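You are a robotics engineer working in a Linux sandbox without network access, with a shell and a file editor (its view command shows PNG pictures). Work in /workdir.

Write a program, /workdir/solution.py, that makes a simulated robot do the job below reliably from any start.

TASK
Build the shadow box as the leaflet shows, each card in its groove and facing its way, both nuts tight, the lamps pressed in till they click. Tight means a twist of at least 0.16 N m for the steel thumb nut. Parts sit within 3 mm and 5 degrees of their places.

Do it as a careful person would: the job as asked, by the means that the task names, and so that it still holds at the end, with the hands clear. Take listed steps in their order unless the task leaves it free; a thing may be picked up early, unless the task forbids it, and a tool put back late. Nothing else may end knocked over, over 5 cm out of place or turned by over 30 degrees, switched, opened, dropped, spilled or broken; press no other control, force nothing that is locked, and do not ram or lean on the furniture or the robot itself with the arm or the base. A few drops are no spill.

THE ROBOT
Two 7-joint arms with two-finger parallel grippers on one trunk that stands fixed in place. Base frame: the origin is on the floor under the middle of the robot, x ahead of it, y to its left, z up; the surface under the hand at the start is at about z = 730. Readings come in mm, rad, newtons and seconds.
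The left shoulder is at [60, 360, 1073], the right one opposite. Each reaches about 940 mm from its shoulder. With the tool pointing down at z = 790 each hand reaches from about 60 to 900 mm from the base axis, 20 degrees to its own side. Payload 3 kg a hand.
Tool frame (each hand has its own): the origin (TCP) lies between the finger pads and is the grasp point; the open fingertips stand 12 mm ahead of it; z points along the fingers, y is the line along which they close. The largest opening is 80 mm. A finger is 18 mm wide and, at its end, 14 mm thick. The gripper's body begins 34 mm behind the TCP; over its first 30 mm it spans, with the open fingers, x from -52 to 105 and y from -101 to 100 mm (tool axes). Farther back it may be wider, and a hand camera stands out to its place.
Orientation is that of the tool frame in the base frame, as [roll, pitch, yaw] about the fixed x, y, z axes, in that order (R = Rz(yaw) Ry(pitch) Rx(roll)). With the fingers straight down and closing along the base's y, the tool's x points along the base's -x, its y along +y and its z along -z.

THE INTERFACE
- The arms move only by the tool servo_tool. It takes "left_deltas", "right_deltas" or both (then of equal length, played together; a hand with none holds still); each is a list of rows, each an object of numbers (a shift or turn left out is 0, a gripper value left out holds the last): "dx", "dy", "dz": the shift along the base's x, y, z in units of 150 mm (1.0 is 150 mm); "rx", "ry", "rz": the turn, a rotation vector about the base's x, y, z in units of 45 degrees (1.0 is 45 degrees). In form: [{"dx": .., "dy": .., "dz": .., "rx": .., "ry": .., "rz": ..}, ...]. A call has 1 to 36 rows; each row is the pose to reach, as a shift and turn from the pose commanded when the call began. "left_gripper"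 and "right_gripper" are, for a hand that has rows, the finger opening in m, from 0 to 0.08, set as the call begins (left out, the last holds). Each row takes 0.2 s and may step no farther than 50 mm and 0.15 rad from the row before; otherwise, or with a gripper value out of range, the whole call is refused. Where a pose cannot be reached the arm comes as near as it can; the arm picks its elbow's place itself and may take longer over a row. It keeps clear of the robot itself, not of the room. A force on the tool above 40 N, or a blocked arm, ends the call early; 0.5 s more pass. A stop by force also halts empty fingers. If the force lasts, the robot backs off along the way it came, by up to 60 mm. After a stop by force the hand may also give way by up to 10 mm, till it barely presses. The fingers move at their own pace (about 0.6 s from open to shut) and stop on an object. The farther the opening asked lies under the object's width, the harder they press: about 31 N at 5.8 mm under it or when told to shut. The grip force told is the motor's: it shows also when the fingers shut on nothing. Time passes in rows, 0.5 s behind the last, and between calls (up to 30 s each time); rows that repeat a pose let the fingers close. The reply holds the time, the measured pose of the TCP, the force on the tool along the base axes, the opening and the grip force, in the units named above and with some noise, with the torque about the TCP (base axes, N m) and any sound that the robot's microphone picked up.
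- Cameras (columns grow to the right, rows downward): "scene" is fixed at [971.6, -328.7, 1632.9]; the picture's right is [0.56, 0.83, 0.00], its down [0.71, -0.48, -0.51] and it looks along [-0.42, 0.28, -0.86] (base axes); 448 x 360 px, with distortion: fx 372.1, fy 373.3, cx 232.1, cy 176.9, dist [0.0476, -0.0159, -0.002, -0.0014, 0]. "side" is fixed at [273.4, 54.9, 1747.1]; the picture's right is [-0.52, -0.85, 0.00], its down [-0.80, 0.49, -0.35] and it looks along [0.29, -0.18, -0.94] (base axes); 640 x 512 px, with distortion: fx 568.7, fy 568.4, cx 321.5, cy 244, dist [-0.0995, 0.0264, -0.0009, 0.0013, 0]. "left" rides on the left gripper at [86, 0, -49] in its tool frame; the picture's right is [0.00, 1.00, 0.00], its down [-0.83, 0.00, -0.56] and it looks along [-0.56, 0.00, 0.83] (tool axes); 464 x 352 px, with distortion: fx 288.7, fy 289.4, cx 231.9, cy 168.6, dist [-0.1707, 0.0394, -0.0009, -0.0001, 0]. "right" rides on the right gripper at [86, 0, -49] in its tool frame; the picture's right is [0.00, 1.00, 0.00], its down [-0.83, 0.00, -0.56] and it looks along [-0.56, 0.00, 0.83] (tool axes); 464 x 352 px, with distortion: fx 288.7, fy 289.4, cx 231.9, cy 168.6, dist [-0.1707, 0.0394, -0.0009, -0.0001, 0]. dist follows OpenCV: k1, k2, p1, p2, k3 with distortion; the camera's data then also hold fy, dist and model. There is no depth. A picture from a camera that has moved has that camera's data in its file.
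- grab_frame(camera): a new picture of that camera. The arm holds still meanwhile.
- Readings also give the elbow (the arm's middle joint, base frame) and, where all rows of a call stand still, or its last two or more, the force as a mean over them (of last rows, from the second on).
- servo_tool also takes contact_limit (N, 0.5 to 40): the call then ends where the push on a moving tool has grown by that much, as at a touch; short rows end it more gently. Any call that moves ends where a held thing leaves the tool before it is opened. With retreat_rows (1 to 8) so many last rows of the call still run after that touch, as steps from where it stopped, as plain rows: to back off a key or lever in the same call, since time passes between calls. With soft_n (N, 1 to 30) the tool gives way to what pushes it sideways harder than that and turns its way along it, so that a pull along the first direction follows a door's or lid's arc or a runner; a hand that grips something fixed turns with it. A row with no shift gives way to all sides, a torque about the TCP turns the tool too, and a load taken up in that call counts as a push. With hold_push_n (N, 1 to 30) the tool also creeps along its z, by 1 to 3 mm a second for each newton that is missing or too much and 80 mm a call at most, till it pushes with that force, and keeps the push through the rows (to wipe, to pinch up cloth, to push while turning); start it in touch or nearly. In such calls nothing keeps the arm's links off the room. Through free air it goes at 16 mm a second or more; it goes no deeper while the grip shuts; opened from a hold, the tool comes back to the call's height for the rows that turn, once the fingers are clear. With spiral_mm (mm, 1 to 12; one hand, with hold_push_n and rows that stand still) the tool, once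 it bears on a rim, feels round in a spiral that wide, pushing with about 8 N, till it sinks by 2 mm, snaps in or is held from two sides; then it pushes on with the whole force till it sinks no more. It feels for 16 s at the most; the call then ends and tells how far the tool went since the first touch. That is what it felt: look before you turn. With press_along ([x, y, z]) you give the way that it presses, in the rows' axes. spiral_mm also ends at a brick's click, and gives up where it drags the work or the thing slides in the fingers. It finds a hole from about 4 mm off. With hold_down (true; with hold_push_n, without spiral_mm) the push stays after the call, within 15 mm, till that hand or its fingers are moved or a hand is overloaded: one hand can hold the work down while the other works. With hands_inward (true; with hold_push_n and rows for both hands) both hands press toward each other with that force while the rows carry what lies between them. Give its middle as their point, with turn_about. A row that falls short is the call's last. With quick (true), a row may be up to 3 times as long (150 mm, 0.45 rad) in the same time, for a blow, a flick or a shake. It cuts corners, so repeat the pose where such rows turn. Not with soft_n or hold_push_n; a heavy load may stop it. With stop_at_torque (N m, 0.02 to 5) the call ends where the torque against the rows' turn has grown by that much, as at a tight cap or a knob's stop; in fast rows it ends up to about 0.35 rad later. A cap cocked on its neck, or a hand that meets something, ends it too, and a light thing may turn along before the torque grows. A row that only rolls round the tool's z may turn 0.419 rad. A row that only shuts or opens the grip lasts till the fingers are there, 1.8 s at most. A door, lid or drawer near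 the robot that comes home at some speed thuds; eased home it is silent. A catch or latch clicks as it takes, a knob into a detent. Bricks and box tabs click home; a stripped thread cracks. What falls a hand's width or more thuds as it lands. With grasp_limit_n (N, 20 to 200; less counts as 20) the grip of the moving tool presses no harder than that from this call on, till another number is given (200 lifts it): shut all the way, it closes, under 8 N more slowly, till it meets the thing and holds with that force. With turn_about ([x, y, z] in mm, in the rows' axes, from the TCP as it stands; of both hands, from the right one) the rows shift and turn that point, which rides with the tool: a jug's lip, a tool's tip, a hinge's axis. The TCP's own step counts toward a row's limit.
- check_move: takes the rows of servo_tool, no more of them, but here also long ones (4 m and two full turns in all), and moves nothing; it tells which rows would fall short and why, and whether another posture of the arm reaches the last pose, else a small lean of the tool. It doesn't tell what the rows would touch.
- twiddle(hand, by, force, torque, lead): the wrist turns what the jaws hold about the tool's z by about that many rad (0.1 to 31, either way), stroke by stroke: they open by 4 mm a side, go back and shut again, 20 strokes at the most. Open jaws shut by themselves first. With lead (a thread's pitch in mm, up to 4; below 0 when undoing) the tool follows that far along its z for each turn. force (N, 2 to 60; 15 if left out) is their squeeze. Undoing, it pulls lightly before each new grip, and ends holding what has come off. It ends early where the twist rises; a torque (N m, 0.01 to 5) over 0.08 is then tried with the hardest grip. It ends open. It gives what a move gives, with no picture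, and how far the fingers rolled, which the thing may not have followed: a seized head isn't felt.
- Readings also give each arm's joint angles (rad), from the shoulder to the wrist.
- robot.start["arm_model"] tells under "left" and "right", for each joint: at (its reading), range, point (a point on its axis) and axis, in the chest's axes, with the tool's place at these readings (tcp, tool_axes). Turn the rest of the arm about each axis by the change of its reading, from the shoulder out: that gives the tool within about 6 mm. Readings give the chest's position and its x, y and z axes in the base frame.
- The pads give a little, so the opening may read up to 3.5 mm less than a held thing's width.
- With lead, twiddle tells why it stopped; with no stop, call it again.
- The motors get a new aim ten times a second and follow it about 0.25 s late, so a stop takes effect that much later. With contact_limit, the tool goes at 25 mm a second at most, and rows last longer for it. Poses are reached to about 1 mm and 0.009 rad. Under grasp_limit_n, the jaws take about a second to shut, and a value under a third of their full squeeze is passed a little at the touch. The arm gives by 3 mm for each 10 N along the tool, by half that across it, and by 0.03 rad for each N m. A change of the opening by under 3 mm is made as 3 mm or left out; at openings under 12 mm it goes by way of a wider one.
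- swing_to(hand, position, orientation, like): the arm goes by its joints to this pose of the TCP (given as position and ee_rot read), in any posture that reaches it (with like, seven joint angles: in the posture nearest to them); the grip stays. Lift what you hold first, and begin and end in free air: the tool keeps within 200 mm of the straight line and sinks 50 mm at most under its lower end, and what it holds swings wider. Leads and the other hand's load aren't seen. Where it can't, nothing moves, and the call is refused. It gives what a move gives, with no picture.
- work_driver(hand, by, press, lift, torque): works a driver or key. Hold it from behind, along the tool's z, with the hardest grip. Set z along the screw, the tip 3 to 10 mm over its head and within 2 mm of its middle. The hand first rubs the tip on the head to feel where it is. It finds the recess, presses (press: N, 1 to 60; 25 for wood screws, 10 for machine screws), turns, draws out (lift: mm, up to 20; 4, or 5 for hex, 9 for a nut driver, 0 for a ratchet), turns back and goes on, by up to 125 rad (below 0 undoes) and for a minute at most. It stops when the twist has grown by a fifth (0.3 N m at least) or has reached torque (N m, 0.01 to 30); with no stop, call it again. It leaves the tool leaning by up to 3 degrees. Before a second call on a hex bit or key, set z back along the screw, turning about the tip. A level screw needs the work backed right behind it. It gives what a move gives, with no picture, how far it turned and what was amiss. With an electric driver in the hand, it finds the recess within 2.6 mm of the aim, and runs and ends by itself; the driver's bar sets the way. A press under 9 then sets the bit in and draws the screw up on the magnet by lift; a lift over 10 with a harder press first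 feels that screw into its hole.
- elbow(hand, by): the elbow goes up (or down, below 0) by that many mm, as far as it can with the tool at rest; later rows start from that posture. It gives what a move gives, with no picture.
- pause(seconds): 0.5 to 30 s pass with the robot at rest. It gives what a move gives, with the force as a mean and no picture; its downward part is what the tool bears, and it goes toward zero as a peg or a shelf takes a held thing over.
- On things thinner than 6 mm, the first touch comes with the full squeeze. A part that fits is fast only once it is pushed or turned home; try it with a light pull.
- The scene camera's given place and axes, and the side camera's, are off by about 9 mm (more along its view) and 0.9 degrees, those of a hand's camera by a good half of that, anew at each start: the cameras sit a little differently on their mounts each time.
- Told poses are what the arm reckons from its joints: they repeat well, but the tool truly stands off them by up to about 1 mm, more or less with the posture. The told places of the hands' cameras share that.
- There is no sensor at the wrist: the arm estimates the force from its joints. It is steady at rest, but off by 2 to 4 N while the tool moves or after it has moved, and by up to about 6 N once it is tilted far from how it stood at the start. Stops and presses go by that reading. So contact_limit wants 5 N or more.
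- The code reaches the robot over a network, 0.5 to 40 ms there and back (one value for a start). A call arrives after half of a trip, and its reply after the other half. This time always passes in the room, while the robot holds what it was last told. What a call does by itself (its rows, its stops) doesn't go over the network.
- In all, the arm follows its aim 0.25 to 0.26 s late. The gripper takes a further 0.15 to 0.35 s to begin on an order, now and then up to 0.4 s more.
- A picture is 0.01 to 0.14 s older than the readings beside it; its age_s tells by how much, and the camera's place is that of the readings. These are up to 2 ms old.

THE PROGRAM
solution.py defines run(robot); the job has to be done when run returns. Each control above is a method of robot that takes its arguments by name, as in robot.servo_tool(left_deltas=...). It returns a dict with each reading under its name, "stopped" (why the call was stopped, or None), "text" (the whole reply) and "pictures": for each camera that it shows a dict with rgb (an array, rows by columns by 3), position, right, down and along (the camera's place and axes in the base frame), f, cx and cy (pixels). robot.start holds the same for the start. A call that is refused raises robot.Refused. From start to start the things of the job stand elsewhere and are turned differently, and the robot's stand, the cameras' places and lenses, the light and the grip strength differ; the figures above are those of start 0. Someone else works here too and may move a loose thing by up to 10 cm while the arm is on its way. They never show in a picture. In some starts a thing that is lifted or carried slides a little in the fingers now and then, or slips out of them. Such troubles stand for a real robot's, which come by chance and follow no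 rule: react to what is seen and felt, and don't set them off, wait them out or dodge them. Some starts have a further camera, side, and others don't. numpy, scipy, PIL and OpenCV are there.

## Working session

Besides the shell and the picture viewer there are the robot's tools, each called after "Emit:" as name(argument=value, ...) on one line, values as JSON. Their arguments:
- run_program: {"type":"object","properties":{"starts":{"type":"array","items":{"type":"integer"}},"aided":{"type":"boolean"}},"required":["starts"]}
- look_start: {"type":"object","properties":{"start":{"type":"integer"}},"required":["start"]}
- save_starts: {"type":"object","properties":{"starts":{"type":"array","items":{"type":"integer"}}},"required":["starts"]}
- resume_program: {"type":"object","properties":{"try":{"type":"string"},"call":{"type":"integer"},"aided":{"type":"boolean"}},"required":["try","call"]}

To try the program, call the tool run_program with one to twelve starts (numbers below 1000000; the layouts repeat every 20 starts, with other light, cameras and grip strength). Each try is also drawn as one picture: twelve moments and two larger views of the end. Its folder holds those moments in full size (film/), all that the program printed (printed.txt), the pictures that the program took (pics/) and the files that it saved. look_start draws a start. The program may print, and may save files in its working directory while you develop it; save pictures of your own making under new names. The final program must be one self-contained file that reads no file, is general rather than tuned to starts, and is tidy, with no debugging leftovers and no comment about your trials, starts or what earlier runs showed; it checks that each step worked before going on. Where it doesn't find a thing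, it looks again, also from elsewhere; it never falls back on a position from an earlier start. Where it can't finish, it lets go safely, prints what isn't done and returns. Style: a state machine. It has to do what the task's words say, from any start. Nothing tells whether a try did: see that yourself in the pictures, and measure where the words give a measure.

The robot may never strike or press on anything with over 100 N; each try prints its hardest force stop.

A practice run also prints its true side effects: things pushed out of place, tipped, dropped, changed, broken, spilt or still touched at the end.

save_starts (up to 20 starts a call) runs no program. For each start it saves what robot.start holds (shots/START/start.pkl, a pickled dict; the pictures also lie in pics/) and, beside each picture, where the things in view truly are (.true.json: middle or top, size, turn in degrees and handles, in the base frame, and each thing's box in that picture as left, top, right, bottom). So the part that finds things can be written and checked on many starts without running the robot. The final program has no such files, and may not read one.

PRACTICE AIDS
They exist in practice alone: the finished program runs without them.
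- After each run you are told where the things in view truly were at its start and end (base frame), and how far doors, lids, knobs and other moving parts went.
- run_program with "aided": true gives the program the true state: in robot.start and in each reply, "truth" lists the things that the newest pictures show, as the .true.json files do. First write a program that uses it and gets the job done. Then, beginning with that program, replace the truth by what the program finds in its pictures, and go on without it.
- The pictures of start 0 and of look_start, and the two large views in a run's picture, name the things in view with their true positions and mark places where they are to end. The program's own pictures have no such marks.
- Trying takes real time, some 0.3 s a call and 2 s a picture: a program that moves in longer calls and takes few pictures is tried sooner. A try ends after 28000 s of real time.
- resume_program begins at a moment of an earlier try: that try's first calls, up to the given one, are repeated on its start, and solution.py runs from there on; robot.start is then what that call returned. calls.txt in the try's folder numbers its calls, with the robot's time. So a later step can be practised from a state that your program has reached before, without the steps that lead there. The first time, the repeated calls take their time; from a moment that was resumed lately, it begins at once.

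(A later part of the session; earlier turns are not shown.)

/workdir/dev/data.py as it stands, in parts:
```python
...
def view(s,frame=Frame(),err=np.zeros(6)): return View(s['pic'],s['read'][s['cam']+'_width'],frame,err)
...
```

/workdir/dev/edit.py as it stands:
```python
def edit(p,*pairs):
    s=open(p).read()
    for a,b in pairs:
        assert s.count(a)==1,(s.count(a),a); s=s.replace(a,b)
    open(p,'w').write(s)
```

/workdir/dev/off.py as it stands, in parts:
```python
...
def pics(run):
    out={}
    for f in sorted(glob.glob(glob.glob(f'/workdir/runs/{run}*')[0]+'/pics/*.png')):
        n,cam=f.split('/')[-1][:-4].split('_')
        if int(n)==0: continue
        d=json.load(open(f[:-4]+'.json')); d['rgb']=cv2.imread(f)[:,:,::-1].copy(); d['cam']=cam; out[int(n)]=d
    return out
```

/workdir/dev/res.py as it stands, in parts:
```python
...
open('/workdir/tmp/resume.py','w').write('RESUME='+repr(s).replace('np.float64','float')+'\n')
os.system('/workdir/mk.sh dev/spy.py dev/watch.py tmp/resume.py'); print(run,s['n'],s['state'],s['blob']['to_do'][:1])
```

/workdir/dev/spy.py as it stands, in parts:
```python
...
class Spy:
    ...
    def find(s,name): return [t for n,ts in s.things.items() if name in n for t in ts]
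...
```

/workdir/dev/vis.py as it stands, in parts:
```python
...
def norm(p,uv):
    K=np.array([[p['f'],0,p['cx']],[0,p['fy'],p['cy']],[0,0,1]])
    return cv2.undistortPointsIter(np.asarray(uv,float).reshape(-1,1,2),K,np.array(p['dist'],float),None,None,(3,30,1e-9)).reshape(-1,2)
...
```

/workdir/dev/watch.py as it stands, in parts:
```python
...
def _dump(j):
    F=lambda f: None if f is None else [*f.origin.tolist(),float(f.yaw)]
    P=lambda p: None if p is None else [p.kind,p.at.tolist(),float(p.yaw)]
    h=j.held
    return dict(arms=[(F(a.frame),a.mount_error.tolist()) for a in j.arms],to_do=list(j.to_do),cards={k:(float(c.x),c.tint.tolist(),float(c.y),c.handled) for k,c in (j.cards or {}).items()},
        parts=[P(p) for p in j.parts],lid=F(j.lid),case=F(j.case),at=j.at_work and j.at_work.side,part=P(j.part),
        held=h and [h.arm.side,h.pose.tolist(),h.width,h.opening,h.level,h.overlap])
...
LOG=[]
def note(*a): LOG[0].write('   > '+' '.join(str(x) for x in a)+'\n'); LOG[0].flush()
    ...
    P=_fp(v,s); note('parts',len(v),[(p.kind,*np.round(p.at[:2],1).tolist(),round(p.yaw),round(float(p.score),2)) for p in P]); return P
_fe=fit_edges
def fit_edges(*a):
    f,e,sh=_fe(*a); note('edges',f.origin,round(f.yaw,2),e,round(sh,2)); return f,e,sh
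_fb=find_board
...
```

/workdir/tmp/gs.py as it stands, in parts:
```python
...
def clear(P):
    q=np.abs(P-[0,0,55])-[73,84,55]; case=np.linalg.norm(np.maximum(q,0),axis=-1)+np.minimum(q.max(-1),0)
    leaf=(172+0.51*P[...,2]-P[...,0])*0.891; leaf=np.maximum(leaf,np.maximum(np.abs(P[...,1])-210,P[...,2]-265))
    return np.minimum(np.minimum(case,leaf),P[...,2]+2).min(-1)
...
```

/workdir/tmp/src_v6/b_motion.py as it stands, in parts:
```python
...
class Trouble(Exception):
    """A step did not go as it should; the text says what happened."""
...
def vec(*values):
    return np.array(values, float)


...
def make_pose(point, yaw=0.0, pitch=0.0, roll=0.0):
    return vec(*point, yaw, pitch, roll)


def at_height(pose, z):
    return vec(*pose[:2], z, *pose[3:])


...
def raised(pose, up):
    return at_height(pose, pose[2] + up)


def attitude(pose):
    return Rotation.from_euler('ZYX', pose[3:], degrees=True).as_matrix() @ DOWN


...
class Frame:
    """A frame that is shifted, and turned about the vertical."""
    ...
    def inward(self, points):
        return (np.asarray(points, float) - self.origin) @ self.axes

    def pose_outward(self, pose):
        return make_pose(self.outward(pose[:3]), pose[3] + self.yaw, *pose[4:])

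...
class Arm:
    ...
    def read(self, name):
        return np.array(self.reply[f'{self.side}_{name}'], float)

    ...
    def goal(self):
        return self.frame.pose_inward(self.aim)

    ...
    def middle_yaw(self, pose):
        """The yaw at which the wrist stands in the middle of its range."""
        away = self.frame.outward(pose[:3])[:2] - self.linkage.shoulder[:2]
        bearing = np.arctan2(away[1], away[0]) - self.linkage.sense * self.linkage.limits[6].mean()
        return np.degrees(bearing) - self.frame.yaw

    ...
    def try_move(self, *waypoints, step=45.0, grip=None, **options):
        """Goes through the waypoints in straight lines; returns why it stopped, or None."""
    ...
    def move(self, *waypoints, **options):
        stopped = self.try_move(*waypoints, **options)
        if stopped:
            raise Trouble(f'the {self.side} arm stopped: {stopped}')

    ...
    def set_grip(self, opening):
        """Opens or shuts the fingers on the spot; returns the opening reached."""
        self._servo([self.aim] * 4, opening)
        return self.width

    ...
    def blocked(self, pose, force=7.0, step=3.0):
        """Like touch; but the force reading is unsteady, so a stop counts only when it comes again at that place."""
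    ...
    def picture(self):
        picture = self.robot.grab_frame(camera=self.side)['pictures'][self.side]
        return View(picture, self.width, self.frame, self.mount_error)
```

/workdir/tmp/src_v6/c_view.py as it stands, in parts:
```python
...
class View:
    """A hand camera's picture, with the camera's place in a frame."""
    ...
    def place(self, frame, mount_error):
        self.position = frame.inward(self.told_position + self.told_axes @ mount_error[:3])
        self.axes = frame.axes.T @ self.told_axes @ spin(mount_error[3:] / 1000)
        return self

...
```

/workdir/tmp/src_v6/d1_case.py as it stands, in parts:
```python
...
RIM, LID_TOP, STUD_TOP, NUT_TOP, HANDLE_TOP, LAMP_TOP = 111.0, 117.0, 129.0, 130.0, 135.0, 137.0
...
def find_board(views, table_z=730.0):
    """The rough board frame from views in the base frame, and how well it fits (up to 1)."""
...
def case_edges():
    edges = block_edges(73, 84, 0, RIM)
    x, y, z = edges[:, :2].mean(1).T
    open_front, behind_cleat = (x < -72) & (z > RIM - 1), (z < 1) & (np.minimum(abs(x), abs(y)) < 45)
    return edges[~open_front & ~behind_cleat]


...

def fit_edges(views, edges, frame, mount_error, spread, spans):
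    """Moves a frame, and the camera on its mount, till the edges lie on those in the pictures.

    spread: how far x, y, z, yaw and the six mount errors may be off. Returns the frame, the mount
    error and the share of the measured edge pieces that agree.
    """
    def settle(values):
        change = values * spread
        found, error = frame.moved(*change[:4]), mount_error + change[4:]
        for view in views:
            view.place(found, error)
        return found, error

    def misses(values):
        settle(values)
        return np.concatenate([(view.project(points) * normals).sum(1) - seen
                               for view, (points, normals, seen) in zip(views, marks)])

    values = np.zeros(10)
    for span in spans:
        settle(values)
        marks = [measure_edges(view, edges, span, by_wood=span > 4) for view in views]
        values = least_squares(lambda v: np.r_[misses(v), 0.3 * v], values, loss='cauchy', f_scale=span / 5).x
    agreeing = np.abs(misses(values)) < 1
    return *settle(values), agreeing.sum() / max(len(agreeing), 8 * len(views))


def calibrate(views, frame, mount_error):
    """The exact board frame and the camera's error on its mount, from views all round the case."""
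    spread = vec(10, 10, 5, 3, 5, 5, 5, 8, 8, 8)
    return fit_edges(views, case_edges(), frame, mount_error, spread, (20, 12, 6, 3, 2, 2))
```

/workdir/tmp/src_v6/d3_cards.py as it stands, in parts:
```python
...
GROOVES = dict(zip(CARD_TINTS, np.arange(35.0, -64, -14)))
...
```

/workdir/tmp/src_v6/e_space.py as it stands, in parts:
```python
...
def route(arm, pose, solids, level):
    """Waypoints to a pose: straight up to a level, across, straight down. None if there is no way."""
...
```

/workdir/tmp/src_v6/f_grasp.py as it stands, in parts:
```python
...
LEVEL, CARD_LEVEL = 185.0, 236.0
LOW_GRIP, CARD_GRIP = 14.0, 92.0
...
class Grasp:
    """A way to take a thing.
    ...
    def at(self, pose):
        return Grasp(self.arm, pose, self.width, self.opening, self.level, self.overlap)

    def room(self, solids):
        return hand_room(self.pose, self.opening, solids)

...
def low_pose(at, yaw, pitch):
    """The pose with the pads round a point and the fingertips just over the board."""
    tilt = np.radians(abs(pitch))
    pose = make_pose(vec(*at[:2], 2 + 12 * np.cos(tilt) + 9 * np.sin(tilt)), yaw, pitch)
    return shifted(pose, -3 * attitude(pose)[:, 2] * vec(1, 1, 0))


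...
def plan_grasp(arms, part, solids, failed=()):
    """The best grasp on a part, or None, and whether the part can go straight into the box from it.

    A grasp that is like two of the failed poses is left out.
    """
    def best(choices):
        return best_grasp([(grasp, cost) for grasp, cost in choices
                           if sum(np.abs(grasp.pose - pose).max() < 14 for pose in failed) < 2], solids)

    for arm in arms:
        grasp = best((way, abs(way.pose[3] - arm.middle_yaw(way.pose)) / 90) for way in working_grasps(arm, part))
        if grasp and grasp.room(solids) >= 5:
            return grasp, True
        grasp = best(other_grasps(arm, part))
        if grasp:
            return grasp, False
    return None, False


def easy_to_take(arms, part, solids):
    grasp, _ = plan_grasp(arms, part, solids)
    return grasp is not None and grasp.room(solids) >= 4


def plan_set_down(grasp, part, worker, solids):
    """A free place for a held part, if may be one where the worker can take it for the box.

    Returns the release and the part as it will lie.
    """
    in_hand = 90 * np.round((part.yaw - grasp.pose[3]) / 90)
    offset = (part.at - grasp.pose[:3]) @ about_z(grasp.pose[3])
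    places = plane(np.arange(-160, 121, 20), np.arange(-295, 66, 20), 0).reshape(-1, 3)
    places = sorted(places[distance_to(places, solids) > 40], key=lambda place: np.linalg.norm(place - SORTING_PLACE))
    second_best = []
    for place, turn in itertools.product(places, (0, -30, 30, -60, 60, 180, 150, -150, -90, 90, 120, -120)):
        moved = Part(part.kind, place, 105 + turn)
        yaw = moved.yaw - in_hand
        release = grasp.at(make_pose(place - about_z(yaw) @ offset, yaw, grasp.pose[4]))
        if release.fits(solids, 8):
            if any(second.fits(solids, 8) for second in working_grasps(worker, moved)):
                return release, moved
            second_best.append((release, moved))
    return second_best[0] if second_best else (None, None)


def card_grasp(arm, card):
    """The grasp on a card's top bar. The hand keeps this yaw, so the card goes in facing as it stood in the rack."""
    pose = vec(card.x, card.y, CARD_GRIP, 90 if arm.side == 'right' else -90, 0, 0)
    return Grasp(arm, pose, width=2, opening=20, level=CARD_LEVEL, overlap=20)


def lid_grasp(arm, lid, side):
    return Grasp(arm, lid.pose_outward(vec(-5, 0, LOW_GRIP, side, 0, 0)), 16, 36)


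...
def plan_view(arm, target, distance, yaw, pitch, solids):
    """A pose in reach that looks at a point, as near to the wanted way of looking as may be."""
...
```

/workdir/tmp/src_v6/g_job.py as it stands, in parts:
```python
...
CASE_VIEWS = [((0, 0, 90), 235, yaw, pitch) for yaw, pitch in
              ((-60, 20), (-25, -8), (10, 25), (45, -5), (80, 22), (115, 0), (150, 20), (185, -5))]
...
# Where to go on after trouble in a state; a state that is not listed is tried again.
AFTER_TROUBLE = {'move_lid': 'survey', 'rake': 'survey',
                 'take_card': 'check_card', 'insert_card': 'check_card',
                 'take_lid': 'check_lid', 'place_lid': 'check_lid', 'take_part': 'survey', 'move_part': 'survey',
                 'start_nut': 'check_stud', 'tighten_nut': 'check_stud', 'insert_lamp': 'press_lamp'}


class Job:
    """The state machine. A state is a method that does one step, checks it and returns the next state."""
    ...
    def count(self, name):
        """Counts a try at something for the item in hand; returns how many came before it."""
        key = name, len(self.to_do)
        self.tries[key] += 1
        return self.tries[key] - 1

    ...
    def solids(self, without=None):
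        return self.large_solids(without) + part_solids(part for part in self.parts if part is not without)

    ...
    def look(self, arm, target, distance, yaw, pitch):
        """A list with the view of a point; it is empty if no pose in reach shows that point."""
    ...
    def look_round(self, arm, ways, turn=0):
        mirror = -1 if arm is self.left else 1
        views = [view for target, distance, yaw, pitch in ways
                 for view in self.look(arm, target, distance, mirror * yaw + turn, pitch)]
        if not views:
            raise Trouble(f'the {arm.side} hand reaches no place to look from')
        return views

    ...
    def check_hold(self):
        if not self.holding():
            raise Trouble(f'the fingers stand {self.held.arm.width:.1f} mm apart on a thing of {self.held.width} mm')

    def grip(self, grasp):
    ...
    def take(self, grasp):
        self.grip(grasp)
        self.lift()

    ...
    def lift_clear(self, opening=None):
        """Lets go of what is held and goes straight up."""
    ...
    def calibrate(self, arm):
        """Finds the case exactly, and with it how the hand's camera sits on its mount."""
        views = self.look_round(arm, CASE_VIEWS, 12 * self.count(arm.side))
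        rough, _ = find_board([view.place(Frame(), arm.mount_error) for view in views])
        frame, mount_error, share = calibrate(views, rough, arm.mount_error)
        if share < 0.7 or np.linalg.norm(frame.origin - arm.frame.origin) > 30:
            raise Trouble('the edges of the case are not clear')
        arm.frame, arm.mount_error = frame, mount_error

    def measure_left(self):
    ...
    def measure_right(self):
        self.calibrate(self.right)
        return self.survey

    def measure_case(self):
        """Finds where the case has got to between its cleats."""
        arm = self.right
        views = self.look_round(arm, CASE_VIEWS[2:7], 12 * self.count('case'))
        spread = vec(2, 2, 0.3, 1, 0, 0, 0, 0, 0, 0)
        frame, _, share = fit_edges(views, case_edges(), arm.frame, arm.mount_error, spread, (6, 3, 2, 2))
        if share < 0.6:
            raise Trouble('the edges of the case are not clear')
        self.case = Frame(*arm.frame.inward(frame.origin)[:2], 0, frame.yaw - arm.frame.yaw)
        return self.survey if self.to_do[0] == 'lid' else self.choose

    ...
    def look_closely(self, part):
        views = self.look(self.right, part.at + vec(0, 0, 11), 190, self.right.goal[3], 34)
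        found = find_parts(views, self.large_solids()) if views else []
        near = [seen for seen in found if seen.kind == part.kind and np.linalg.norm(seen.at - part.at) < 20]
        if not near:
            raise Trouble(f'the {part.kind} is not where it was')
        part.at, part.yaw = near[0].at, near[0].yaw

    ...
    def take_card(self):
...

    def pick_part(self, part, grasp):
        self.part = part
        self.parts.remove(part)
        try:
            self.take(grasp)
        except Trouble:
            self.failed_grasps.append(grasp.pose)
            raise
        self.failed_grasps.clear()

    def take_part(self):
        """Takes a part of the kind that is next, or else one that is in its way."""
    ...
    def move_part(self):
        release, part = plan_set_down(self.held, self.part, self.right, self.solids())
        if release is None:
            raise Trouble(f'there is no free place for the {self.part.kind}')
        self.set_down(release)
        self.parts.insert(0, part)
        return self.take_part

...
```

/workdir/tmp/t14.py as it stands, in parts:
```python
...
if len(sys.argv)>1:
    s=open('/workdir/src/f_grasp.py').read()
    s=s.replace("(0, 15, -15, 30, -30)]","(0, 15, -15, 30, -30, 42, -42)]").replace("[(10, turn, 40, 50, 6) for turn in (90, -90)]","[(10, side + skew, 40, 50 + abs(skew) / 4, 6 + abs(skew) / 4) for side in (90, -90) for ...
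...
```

View /workdir/tmp/a.png

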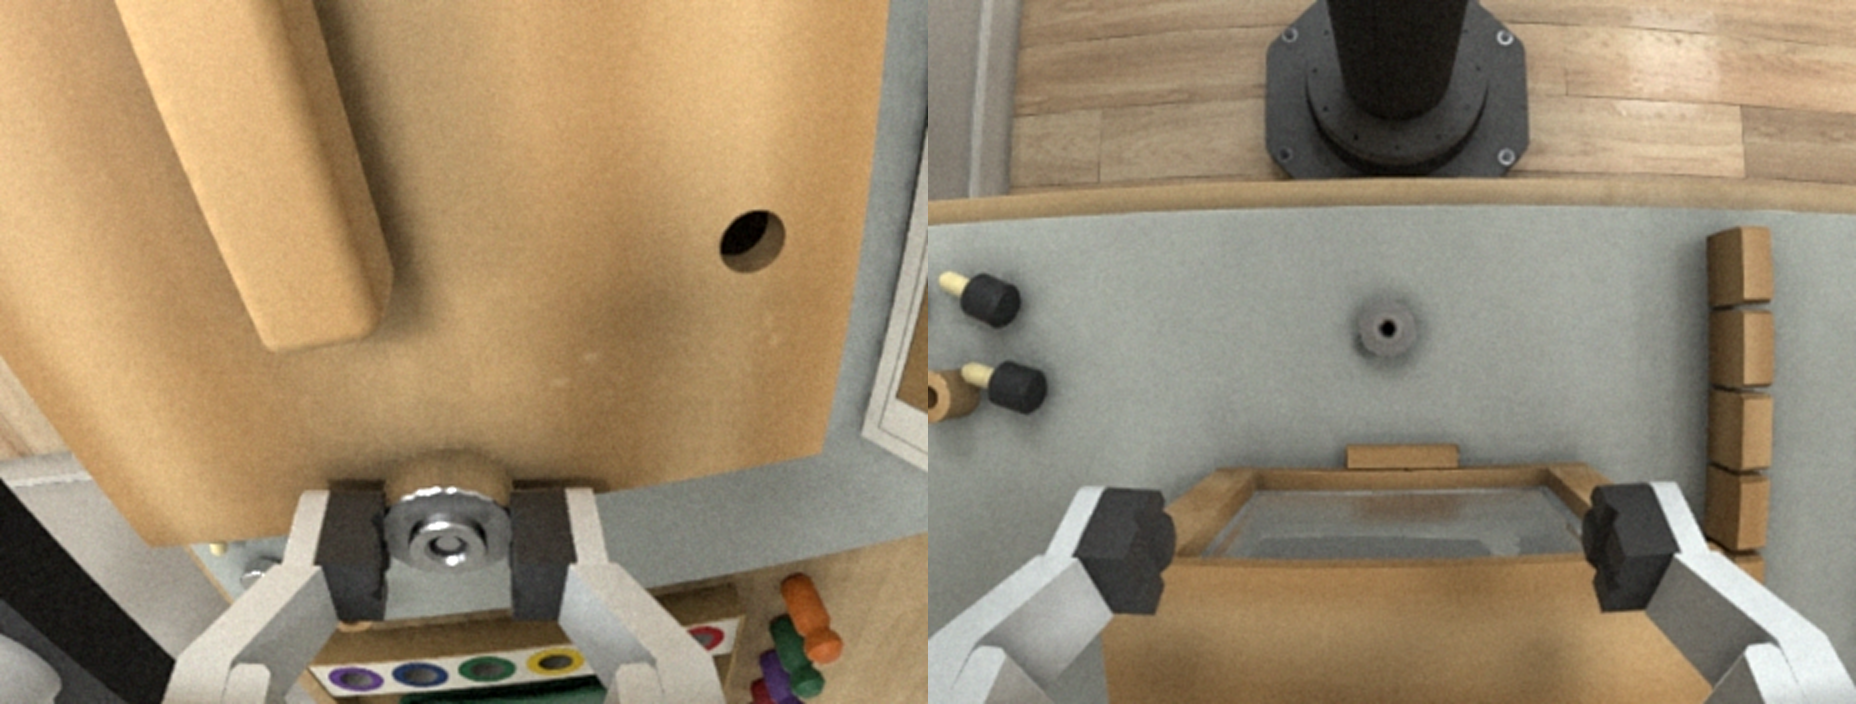

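```bash
cd /workdir; cat dev/edit.py; cat > tmp/e1.py <<'E'
import sys; sys.path.insert(0,'dev')
from edit import edit
edit('src/d1_case.py',
('''def fit_edges(views, edges, frame, mount_error, spread, spans):
    """Moves a frame, and the camera on its mount, till the edges lie on those in the pictures.

    spread: how far x, y, z, yaw and the six mount errors may be off. Returns the frame, the mount
    error and the share of the measured edge pieces that agree.
    """
''','''# With the number of edge pieces that agree, and their share of those measured.
CaseFit = collections.namedtuple('CaseFit', 'frame mount_error agreeing share')


def fit_case(views, frame, mount_error, spread, spans):
    """Moves a frame, and the camera on its mount, till the case's edges lie on those in the pictures.

    spread: how far x, y, z, yaw and the six mount errors may be off.
    """
'''),
('''    values = np.zeros(10)
    for span in spans:''','''    values, edges = np.zeros(10), case_edges()
    for span in spans:'''),
('''    return *settle(values), agreeing.sum() / max(len(agreeing), 8 * len(views))


def calibrate(views, frame, mount_error):
    """The exact board frame and the camera's error on its mount, from views all round the case."""
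    spread = vec(10, 10, 5, 3, 5, 5, 5, 8, 8, 8)
    return fit_edges(views, case_edges(), frame, mount_error, spread, (20, 12, 6, 3, 2, 2))
''','''    return CaseFit(*settle(values), agreeing.sum(), agreeing.sum() / max(len(agreeing), 8 * len(views)))


def calibrate(views, guesses):
    """The exact board frame and the camera's error on its mount, from views all round the case.

    The walls' inner edges can pass for the outer ones, so the fit starts from several depths of the camera.
    """
    spread = vec(10, 10, 5, 3, 5, 5, 8, 8, 8, 8)
    fits = [fit_case(views, frame, vec(0, 0, depth, 0, 0, 0), spread, (20, 12, 6, 3, 2, 2))
            for frame in guesses for depth in (0, -12, 12)]
    return max(fits, key=lambda fit: fit.agreeing)
'''))
edit('src/g_job.py',
('''        views = self.look_round(arm, CASE_VIEWS, 12 * self.count(arm.side))
        rough, _ = find_board([view.place(Frame(), arm.mount_error) for view in views])
        frame, mount_error, share = calibrate(views, rough, arm.mount_error)
        if share < 0.7 or np.linalg.norm(frame.origin - arm.frame.origin) > 30:
            raise Trouble('the edges of the case are not clear')
        arm.frame, arm.mount_error = frame, mount_error
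''','''        arm.mount_error = np.zeros(6)
        views = self.look_round(arm, CASE_VIEWS, 12 * self.count(arm.side))
        rough, _ = find_board([view.place(Frame(), arm.mount_error) for view in views])
        fit = calibrate(views, (rough, arm.frame))
        if fit.share < 0.7 or np.linalg.norm(fit.frame.origin - arm.frame.origin) > 30:
            raise Trouble('the edges of the case are not clear')
        arm.frame, arm.mount_error = fit.frame, fit.mount_error
'''),
('''        self.calibrate(self.right)
        return self.survey
''','''        self.calibrate(self.right)
        if np.linalg.norm(self.right.frame.origin - self.left.frame.origin) > 6:
            raise Trouble('the two hands do not agree on where the case stands')
        return self.survey
'''),
('''        frame, _, share = fit_edges(views, case_edges(), arm.frame, arm.mount_error, spread, (6, 3, 2, 2))
        if share < 0.6:
            raise Trouble('the edges of the case are not clear')
        self.case = Frame(*arm.frame.inward(frame.origin)[:2], 0, frame.yaw - arm.frame.yaw)
''','''        fit = fit_case(views, arm.frame, arm.mount_error, spread, (6, 3, 2, 2))
        if fit.share < 0.6:
            raise Trouble('the edges of the case are not clear')
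        self.case = Frame(*arm.frame.inward(fit.frame.origin)[:2], 0, fit.frame.yaw - arm.frame.yaw)
'''),
('''AFTER_TROUBLE = {'move_lid': 'survey',''','''AFTER_TROUBLE = {'measure_right': 'measure_left', 'move_lid': 'survey','''))
edit('dev/watch.py',
('''_fe=fit_edges
def fit_edges(*a):
    f,e,sh=_fe(*a); note('edges',f.origin,round(f.yaw,2),e,round(sh,2)); return f,e,sh''',
'''_fe=fit_case
def fit_case(*a):
    f=_fe(*a); note('edges',f.frame.origin,round(f.frame.yaw,2),f.mount_error,f.agreeing,round(f.share,2)); return f'''))
E
python3 tmp/e1.py
cat > tmp/v10.py <<'E'
import os; os.environ['OMP_NUM_THREADS']='1'; os.environ['OPENBLAS_NUM_THREADS']='1'
exec(open('/workdir/dev/off.py').read())
cv2.setNumThreads(1)
import time
C=[(638,-55),(488,-55),(438,-5),(538,-55),(538,-5),(538,45),(488,-5),(538,-5),(438,95),(538,45),(488,-55),(488,-105),(538,-5),(538,-5),(488,-55),(588,95),(488,-55),(488,-5),(488,-55),(588,-5)]
for run in sorted(glob.glob('/workdir/runs/031_*')+glob.glob('/workdir/runs/022_*')+glob.glob('/workdir/runs/020_*'))[int(sys.argv[1])::2]:
    run=run.split('/')[-1]; P=pics(run); c=vec(*C[int(run[-3:])%20]); o=[]; F=[]; t=time.time()
    NL=[n for n in sorted(P) if P[n]['cam']=='left' and n<min(k for k in P if P[k]['cam']=='right')]
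    guess,_=find_board([View(P[n],80) for n in NL[:-14]])
    for cam in('left','right'):
        N=[n for n in sorted(P) if P[n]['cam']==cam][:11] if cam=='right' else NL[-14:-3]
        V=[View(P[n],80) for n in N]; rough,_=find_board(V)
        f=calibrate(V,(rough,guess)); guess=f.frame; F.append(f.frame)
        o.append(f"{np.linalg.norm(f.frame.origin[:2]-c):4.1f} h{f.frame.origin[2]:.1f} z{f.mount_error[2]:5.1f} s{f.share:.2f} n{f.agreeing}")
    print(run[-3:],' | '.join(o),f'diff {np.linalg.norm(F[0].origin-F[1].origin):.1f} {F[0].yaw-F[1].yaw:.2f}',f'{time.time()-t:.0f}s',flush=True)
E
nproc; (python3 tmp/v10.py 0 > tmp/o0.txt & python3 tmp/v10.py 1 > tmp/o1.txt; wait); sort tmp/o0.txt tmp/o1.txt
```

```text
def edit(p,*pairs):
    s=open(p).read()
    for a,b in pairs:
        assert s.count(a)==1,(s.count(a),a); s=s.replace(a,b)
    open(p,'w').write(s)
2
200  1.2 h736.6 z -2.9 s0.96 n220 |  1.6 h739.7 z  5.4 s0.97 n215 diff 3.3 0.04 5s
201  1.2 h740.1 z -3.9 s0.88 n205 |  2.1 h739.2 z  3.8 s0.82 n185 diff 1.4 0.05 6s
202  1.3 h739.0 z -3.1 s0.94 n187 |  1.7 h738.8 z -1.8 s0.97 n214 diff 0.8 0.07 5s
203  0.8 h738.8 z -1.9 s0.97 n228 |  1.1 h738.8 z-15.3 s0.97 n225 diff 0.6 0.06 5s
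204  0.7 h738.7 z  0.5 s0.91 n188 |  1.2 h739.0 z  4.8 s0.97 n208 diff 1.0 0.07 5s
205  1.4 h738.7 z -2.6 s0.91 n193 |  1.7 h739.1 z -0.3 s0.92 n202 diff 1.0 -0.02 5s
206  1.4 h738.8 z  3.1 s0.93 n195 |  1.5 h738.8 z 11.8 s0.98 n207 diff 0.4 -0.15 5s
207  0.8 h738.5 z  4.9 s0.97 n211 |  0.8 h738.9 z -4.4 s0.98 n222 diff 0.4 0.06 5s
208  1.1 h739.2 z  0.5 s0.98 n200 |  2.2 h739.3 z -0.7 s0.98 n216 diff 1.5 -0.14 5s
209  2.5 h738.8 z  4.2 s0.98 n207 |  2.5 h738.6 z  8.6 s0.97 n207 diff 0.4 0.20 5s
210  0.8 h738.7 z  9.0 s0.97 n189 |  1.2 h739.1 z -1.5 s0.97 n223 diff 0.8 0.08 5s
211  1.5 h740.5 z -9.2 s0.80 n163 |  1.2 h739.5 z -8.6 s0.94 n220 diff 1.2 0.18 5s
212  1.6 h738.2 z  3.6 s0.95 n210 |  1.9 h739.2 z  5.5 s0.96 n208 diff 1.0 -0.02 5s
213  1.3 h739.2 z -7.4 s0.96 n206 |  1.7 h739.1 z  4.3 s0.97 n213 diff 0.5 0.10 5s
214  1.2 h737.8 z  4.8 s0.83 n171 |  2.5 h739.5 z -4.0 s0.95 n209 diff 2.8 0.23 6s
215  1.2 h739.1 z  1.1 s0.85 n164 |  2.0 h739.0 z -4.6 s0.98 n215 diff 2.0 0.19 5s
216  1.4 h738.9 z -7.4 s0.97 n205 |  1.9 h739.1 z -1.5 s0.94 n205 diff 0.6 0.16 5s
217  1.0 h739.2 z  3.6 s0.94 n206 |  0.9 h738.7 z  1.1 s0.89 n199 diff 0.6 0.11 5s
218  1.2 h738.8 z -0.3 s0.98 n197 |  1.6 h739.1 z 17.2 s0.97 n197 diff 0.6 0.07 6s
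219  1.4 h738.8 z  4.4 s0.96 n213 |  1.5 h738.5 z 10.2 s0.96 n197 diff 0.3 0.48 5s
220  1.3 h738.9 z  9.5 s0.95 n193 |  1.3 h738.6 z -2.0 s0.99 n226 diff 0.4 0.08 5s
225  0.8 h739.5 z -4.5 s0.98 n208 |  1.2 h739.9 z -6.7 s0.96 n209 diff 0.6 -0.12 5s
226  1.0 h738.6 z -0.8 s0.99 n195 |  0.8 h739.4 z  0.0 s0.95 n209 diff 1.0 -0.01 5s
231  2.7 h738.8 z 14.7 s0.97 n200 |  2.3 h738.7 z -4.9 s0.96 n207 diff 2.3 0.16 5s
260  1.2 h738.9 z -1.1 s0.97 n225 |  1.7 h738.5 z  9.9 s0.93 n200 diff 1.2 0.30 5s
261  1.6 h738.7 z  3.5 s0.80 n183 |  2.0 h738.7 z  7.4 s0.90 n195 diff 0.9 0.37 6s
262  0.9 h738.9 z -4.0 s0.93 n198 |  1.1 h738.7 z -5.0 s0.98 n224 diff 0.5 -0.02 5s
263  1.6 h738.7 z  3.2 s0.98 n198 |  1.7 h739.3 z -0.0 s0.97 n218 diff 0.9 0.19 5s
264  0.5 h738.7 z -5.9 s0.96 n193 |  1.4 h738.8 z  3.0 s0.95 n209 diff 1.3 0.10 5s
265  1.5 h738.9 z -3.7 s0.97 n201 |  3.0 h738.8 z 14.4 s0.90 n180 diff 1.7 0.01 6s
266  1.5 h738.7 z-19.3 s0.98 n203 |  2.2 h739.2 z -6.0 s0.97 n218 diff 0.8 -0.04 5s
267  1.1 h738.5 z 15.4 s0.98 n197 |  1.3 h739.1 z -7.2 s0.99 n228 diff 1.3 0.16 6s
268  1.4 h739.2 z  7.4 s0.92 n187 |  2.7 h739.0 z -4.7 s0.97 n220 diff 1.5 0.16 5s
269  1.5 h738.9 z -8.8 s0.95 n217 |  2.2 h739.5 z-12.5 s0.97 n216 diff 1.3 0.09 5s
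270  1.1 h738.5 z-18.4 s0.96 n206 |  2.0 h738.6 z -6.2 s0.97 n209 diff 1.0 0.02 5s
271  1.7 h740.1 z  0.6 s0.92 n200 |  2.9 h738.4 z  0.6 s0.90 n199 diff 2.2 0.70 6s
```

```bash
cd /workdir; cat > tmp/e2.py <<'E'
import sys; sys.path.insert(0,'dev')
from edit import edit
edit('src/f_grasp.py',
('''def card_grasp(arm, card):''','''def plan_turn_over(arm, nut, solids):
    """A grasp and two releases that tip a nut from its head onto its rim and on onto its hub; None without room."""
    middle = arm.middle_yaw(nut.at)
    for turn in sorted(range(-180, 180, 15), key=abs):
        grasp = Grasp(arm, low_pose(nut.at, middle + turn, 50), 25, 33)
        tipped, releases = low_pose(nut.at, grasp.pose[3], -32), []
        for height in (4.5, 12.5):
            head = (nut.at + vec(0, 0, height) - grasp.pose[:3]) @ attitude(grasp.pose)
            releases.append(grasp.at(make_pose(vec(*(nut.at - attitude(tipped) @ head)[:2], tipped[2]), *tipped[3:])))
        if all(way.fits(solids) for way in (grasp, *releases)):
            return grasp, releases
    return None


def card_grasp(arm, card):'''))
edit('src/g_job.py',
('''                if grasp:
                    self.pick_part(part, grasp)
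                    if not working or part.kind != kind or grasp.arm is self.left:
                        return self.move_part
                    return self.start_nut if kind == 'nut' else self.insert_lamp
        self.failed_grasps.clear()
        raise Trouble(f'no {kind} can be taken')
''','''                if grasp:
                    self.part = part
                    return self.start_on_part(grasp, working and part.kind == kind and grasp.arm is self.right)
        self.failed_grasps.clear()
        raise Trouble(f'no {kind} can be taken')

    def start_on_part(self, grasp, for_the_box):
        """Takes a part for the box or to move it; but a nut that lies upside down is turned over first."""
        if for_the_box and self.part.kind == 'nut' and self.lies_upside_down(grasp):
            if plan_turn_over(self.right, self.part, self.solids(self.part)):
                return self.turn_nut
            for_the_box = False
        self.parts.remove(self.part)
        self.failed_grasps.append(grasp.pose)
        self.take(grasp)
        self.failed_grasps.clear()
        if not for_the_box:
            return self.move_part
        return self.start_nut if self.part.kind == 'nut' else self.insert_lamp

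    def lies_upside_down(self, grasp):
        """Feels beside a nut's hub for its wide head, which lies lower where the hub points up."""
        arm = grasp.arm
        self.go(arm, raised(grasp.pose, 30), grip=19)
        if not arm.blocked(grasp.pose, 7, 2):
            raise Trouble('the nut is not where it was')
        head_top = arm.pose[2] - 12
        arm.move(raised(grasp.pose, 30))
        return head_top < 11

    def turn_nut(self):
        """Turns a nut over in two quarter turns. Between them it stands on its rim, with the fingers beside it."""
        arm = self.right
        grasp, releases = plan_turn_over(arm, self.part, self.solids(self.part))
        self.grip(grasp)
        for release in releases:
            if not self.held:
                arm.move(raised(arm.goal, 2), raised(grasp.pose, 2), grasp.pose)
                self.held = grasp
                arm.set_grip(0)
            arm.move(raised(grasp.pose, 10), raised(release.pose, 10))
            arm.blocked(release.pose, 7, 2)
            self.check_hold()
            arm.set_grip(grasp.opening)
            self.held = None
        self.lift_clear()
        return self.survey
'''),
('''    def pick_part(self, part, grasp):
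        self.part = part
        self.parts.remove(part)
        try:
            self.take(grasp)
        except Trouble:
            self.failed_grasps.append(grasp.pose)
            raise
        self.failed_grasps.clear()

''',''),
(''''take_part': 'survey', 'move_part': 'survey',
''',''''take_part': 'survey', 'move_part': 'survey',
                 'turn_nut': 'survey',
'''))
E
python3 tmp/e2.py
cat > dev/ex_flip.py <<'E'
_lud=Job.lies_upside_down
def go(robot):
    robot.states=[]; robot.log=open('states.txt','w'); LOG.append(robot.log); j=Job(robot)
    seed=int(abs(robot.start['right_position'][0]*10+robot.start['left_position'][1]*10)); rng=np.random.default_rng(seed)
    s=j.find_case
    while s.__name__ not in('clear_gap','choose'): s=s()
    arm=j.right
    def truth(tag,at=None,name='nut'):
        ts=robot.find(name)
        if at is not None: ts=sorted(ts,key=lambda t:np.linalg.norm((arm.frame.inward(t['centre'])-at)[:2]))[:1]
        print(tag,[(arm.frame.inward(t['centre']).round(1).tolist(),t['tilt'],t['yaw']) for t in ts])
    def feel(part):
        g,w=plan_grasp([arm],part,j.solids(part))
        j.go(arm,raised(g.pose,30),grip=19); b=arm.blocked(g.pose,7,2); print('  feel',w,b,round(arm.pose[2]-12,1)); arm.move(raised(g.pose,30))
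    try:
        nuts=[p for p in j.parts if p.kind=='nut' and plan_grasp([arm],p,j.solids(p))[1]]
        nuts.sort(key=lambda p: not plan_turn_over(arm,p,j.solids(p)))
        part=j.part=nuts[0]; j.look_closely(part); truth('start',part.at); feel(part)
        if not plan_turn_over(arm,part,j.solids(part)):
            j.start_on_part(plan_grasp([arm],part,j.solids(part))[0],False); j.move_part(); part=j.part=j.parts[0]; j.look_closely(part); print('moved',part.at)
        for k in range(2):
            j.turn_nut(); j.look_closely(part); truth(f'turn{k} seen {part.at[:2]}',part.at); feel(part)
        j.lift_clear()
    except Exception as e:
        print('NUT',repr(e)); j.lift_clear()
        try: j.look(arm,part.at+vec(0,0,11),190,arm.goal[3],34); truth('after',part.at)
        except Exception: pass
    names=list(GROOVES); first=int(rng.integers(0,8)); j.to_do=names[first:]+names[:first]+j.to_do[8:]
    drops=[]
    for f in (rng.uniform(0.6,1.15),rng.uniform(0.0,0.6)):
        name=j.to_do[0]
        try:
            j.take_card(); a=j.held.arm
            at_rim=j.case.pose_outward(vec(GROOVES[name],0,RIM+CARD_GRIP,*j.held.pose[3:])); p0=a.goal; p1=at_height(at_rim,CARD_LEVEL)
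            g=min(f,1); a.move(p0+(p1-p0)*max(g-0.25,0.001))
            a.try_move(p0+(p1-p0)*min(g+0.15,1),raised(p0+(p1-p0)*min(g+0.15,1),-10*(f>1)+0.1),grip=14); j.held=None
            a.move(at_height(a.goal,290))
            robot.tag='drop_'+name.replace(' ','')
            for y,yaw in ((0,90),(0,0),(130,90),(215,90),(215,0),(0,-90)):
                for x in((-70,70) if yaw==90 else (0,)):
                    pose=plan_view(a,vec(x,y,110),330,yaw,26,j.solids())
                    if pose is not None and pose[2]>255:
                        way=route(a,pose,j.solids(),260)
                        if way:
                            try: a.move(*way,grip=80)
                            except OutOfReach: pass
                            a.picture()
            t=robot.find(name.split()[0])
            print('DROP',name,a.side,round(f,2),'slot',j.cards[name].x,'groove',GROOVES[name],[(a.frame.inward(u['centre']).round(0).tolist(),{k:v for k,v in u.items() if k not in('centre','name','box')}) for u in t])
            a.move(at_height(a.goal,290))
        except Exception as e: print('CARD',name,repr(e)); j.held=None
        j.to_do.append(j.to_do.pop(0))
        globals()['LEVEL']=260.0
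    pickle.dump(_dump(j),open('job.pkl','wb'))
E
./mk.sh dev/spy.py dev/watch.py dev/ex_flip.py; python3 dev/lint.py
```

```text
1846 solution.py
unused __getattr__
unused _lud
unused st
attrs not defined set()
unused local go {'drops'}
```

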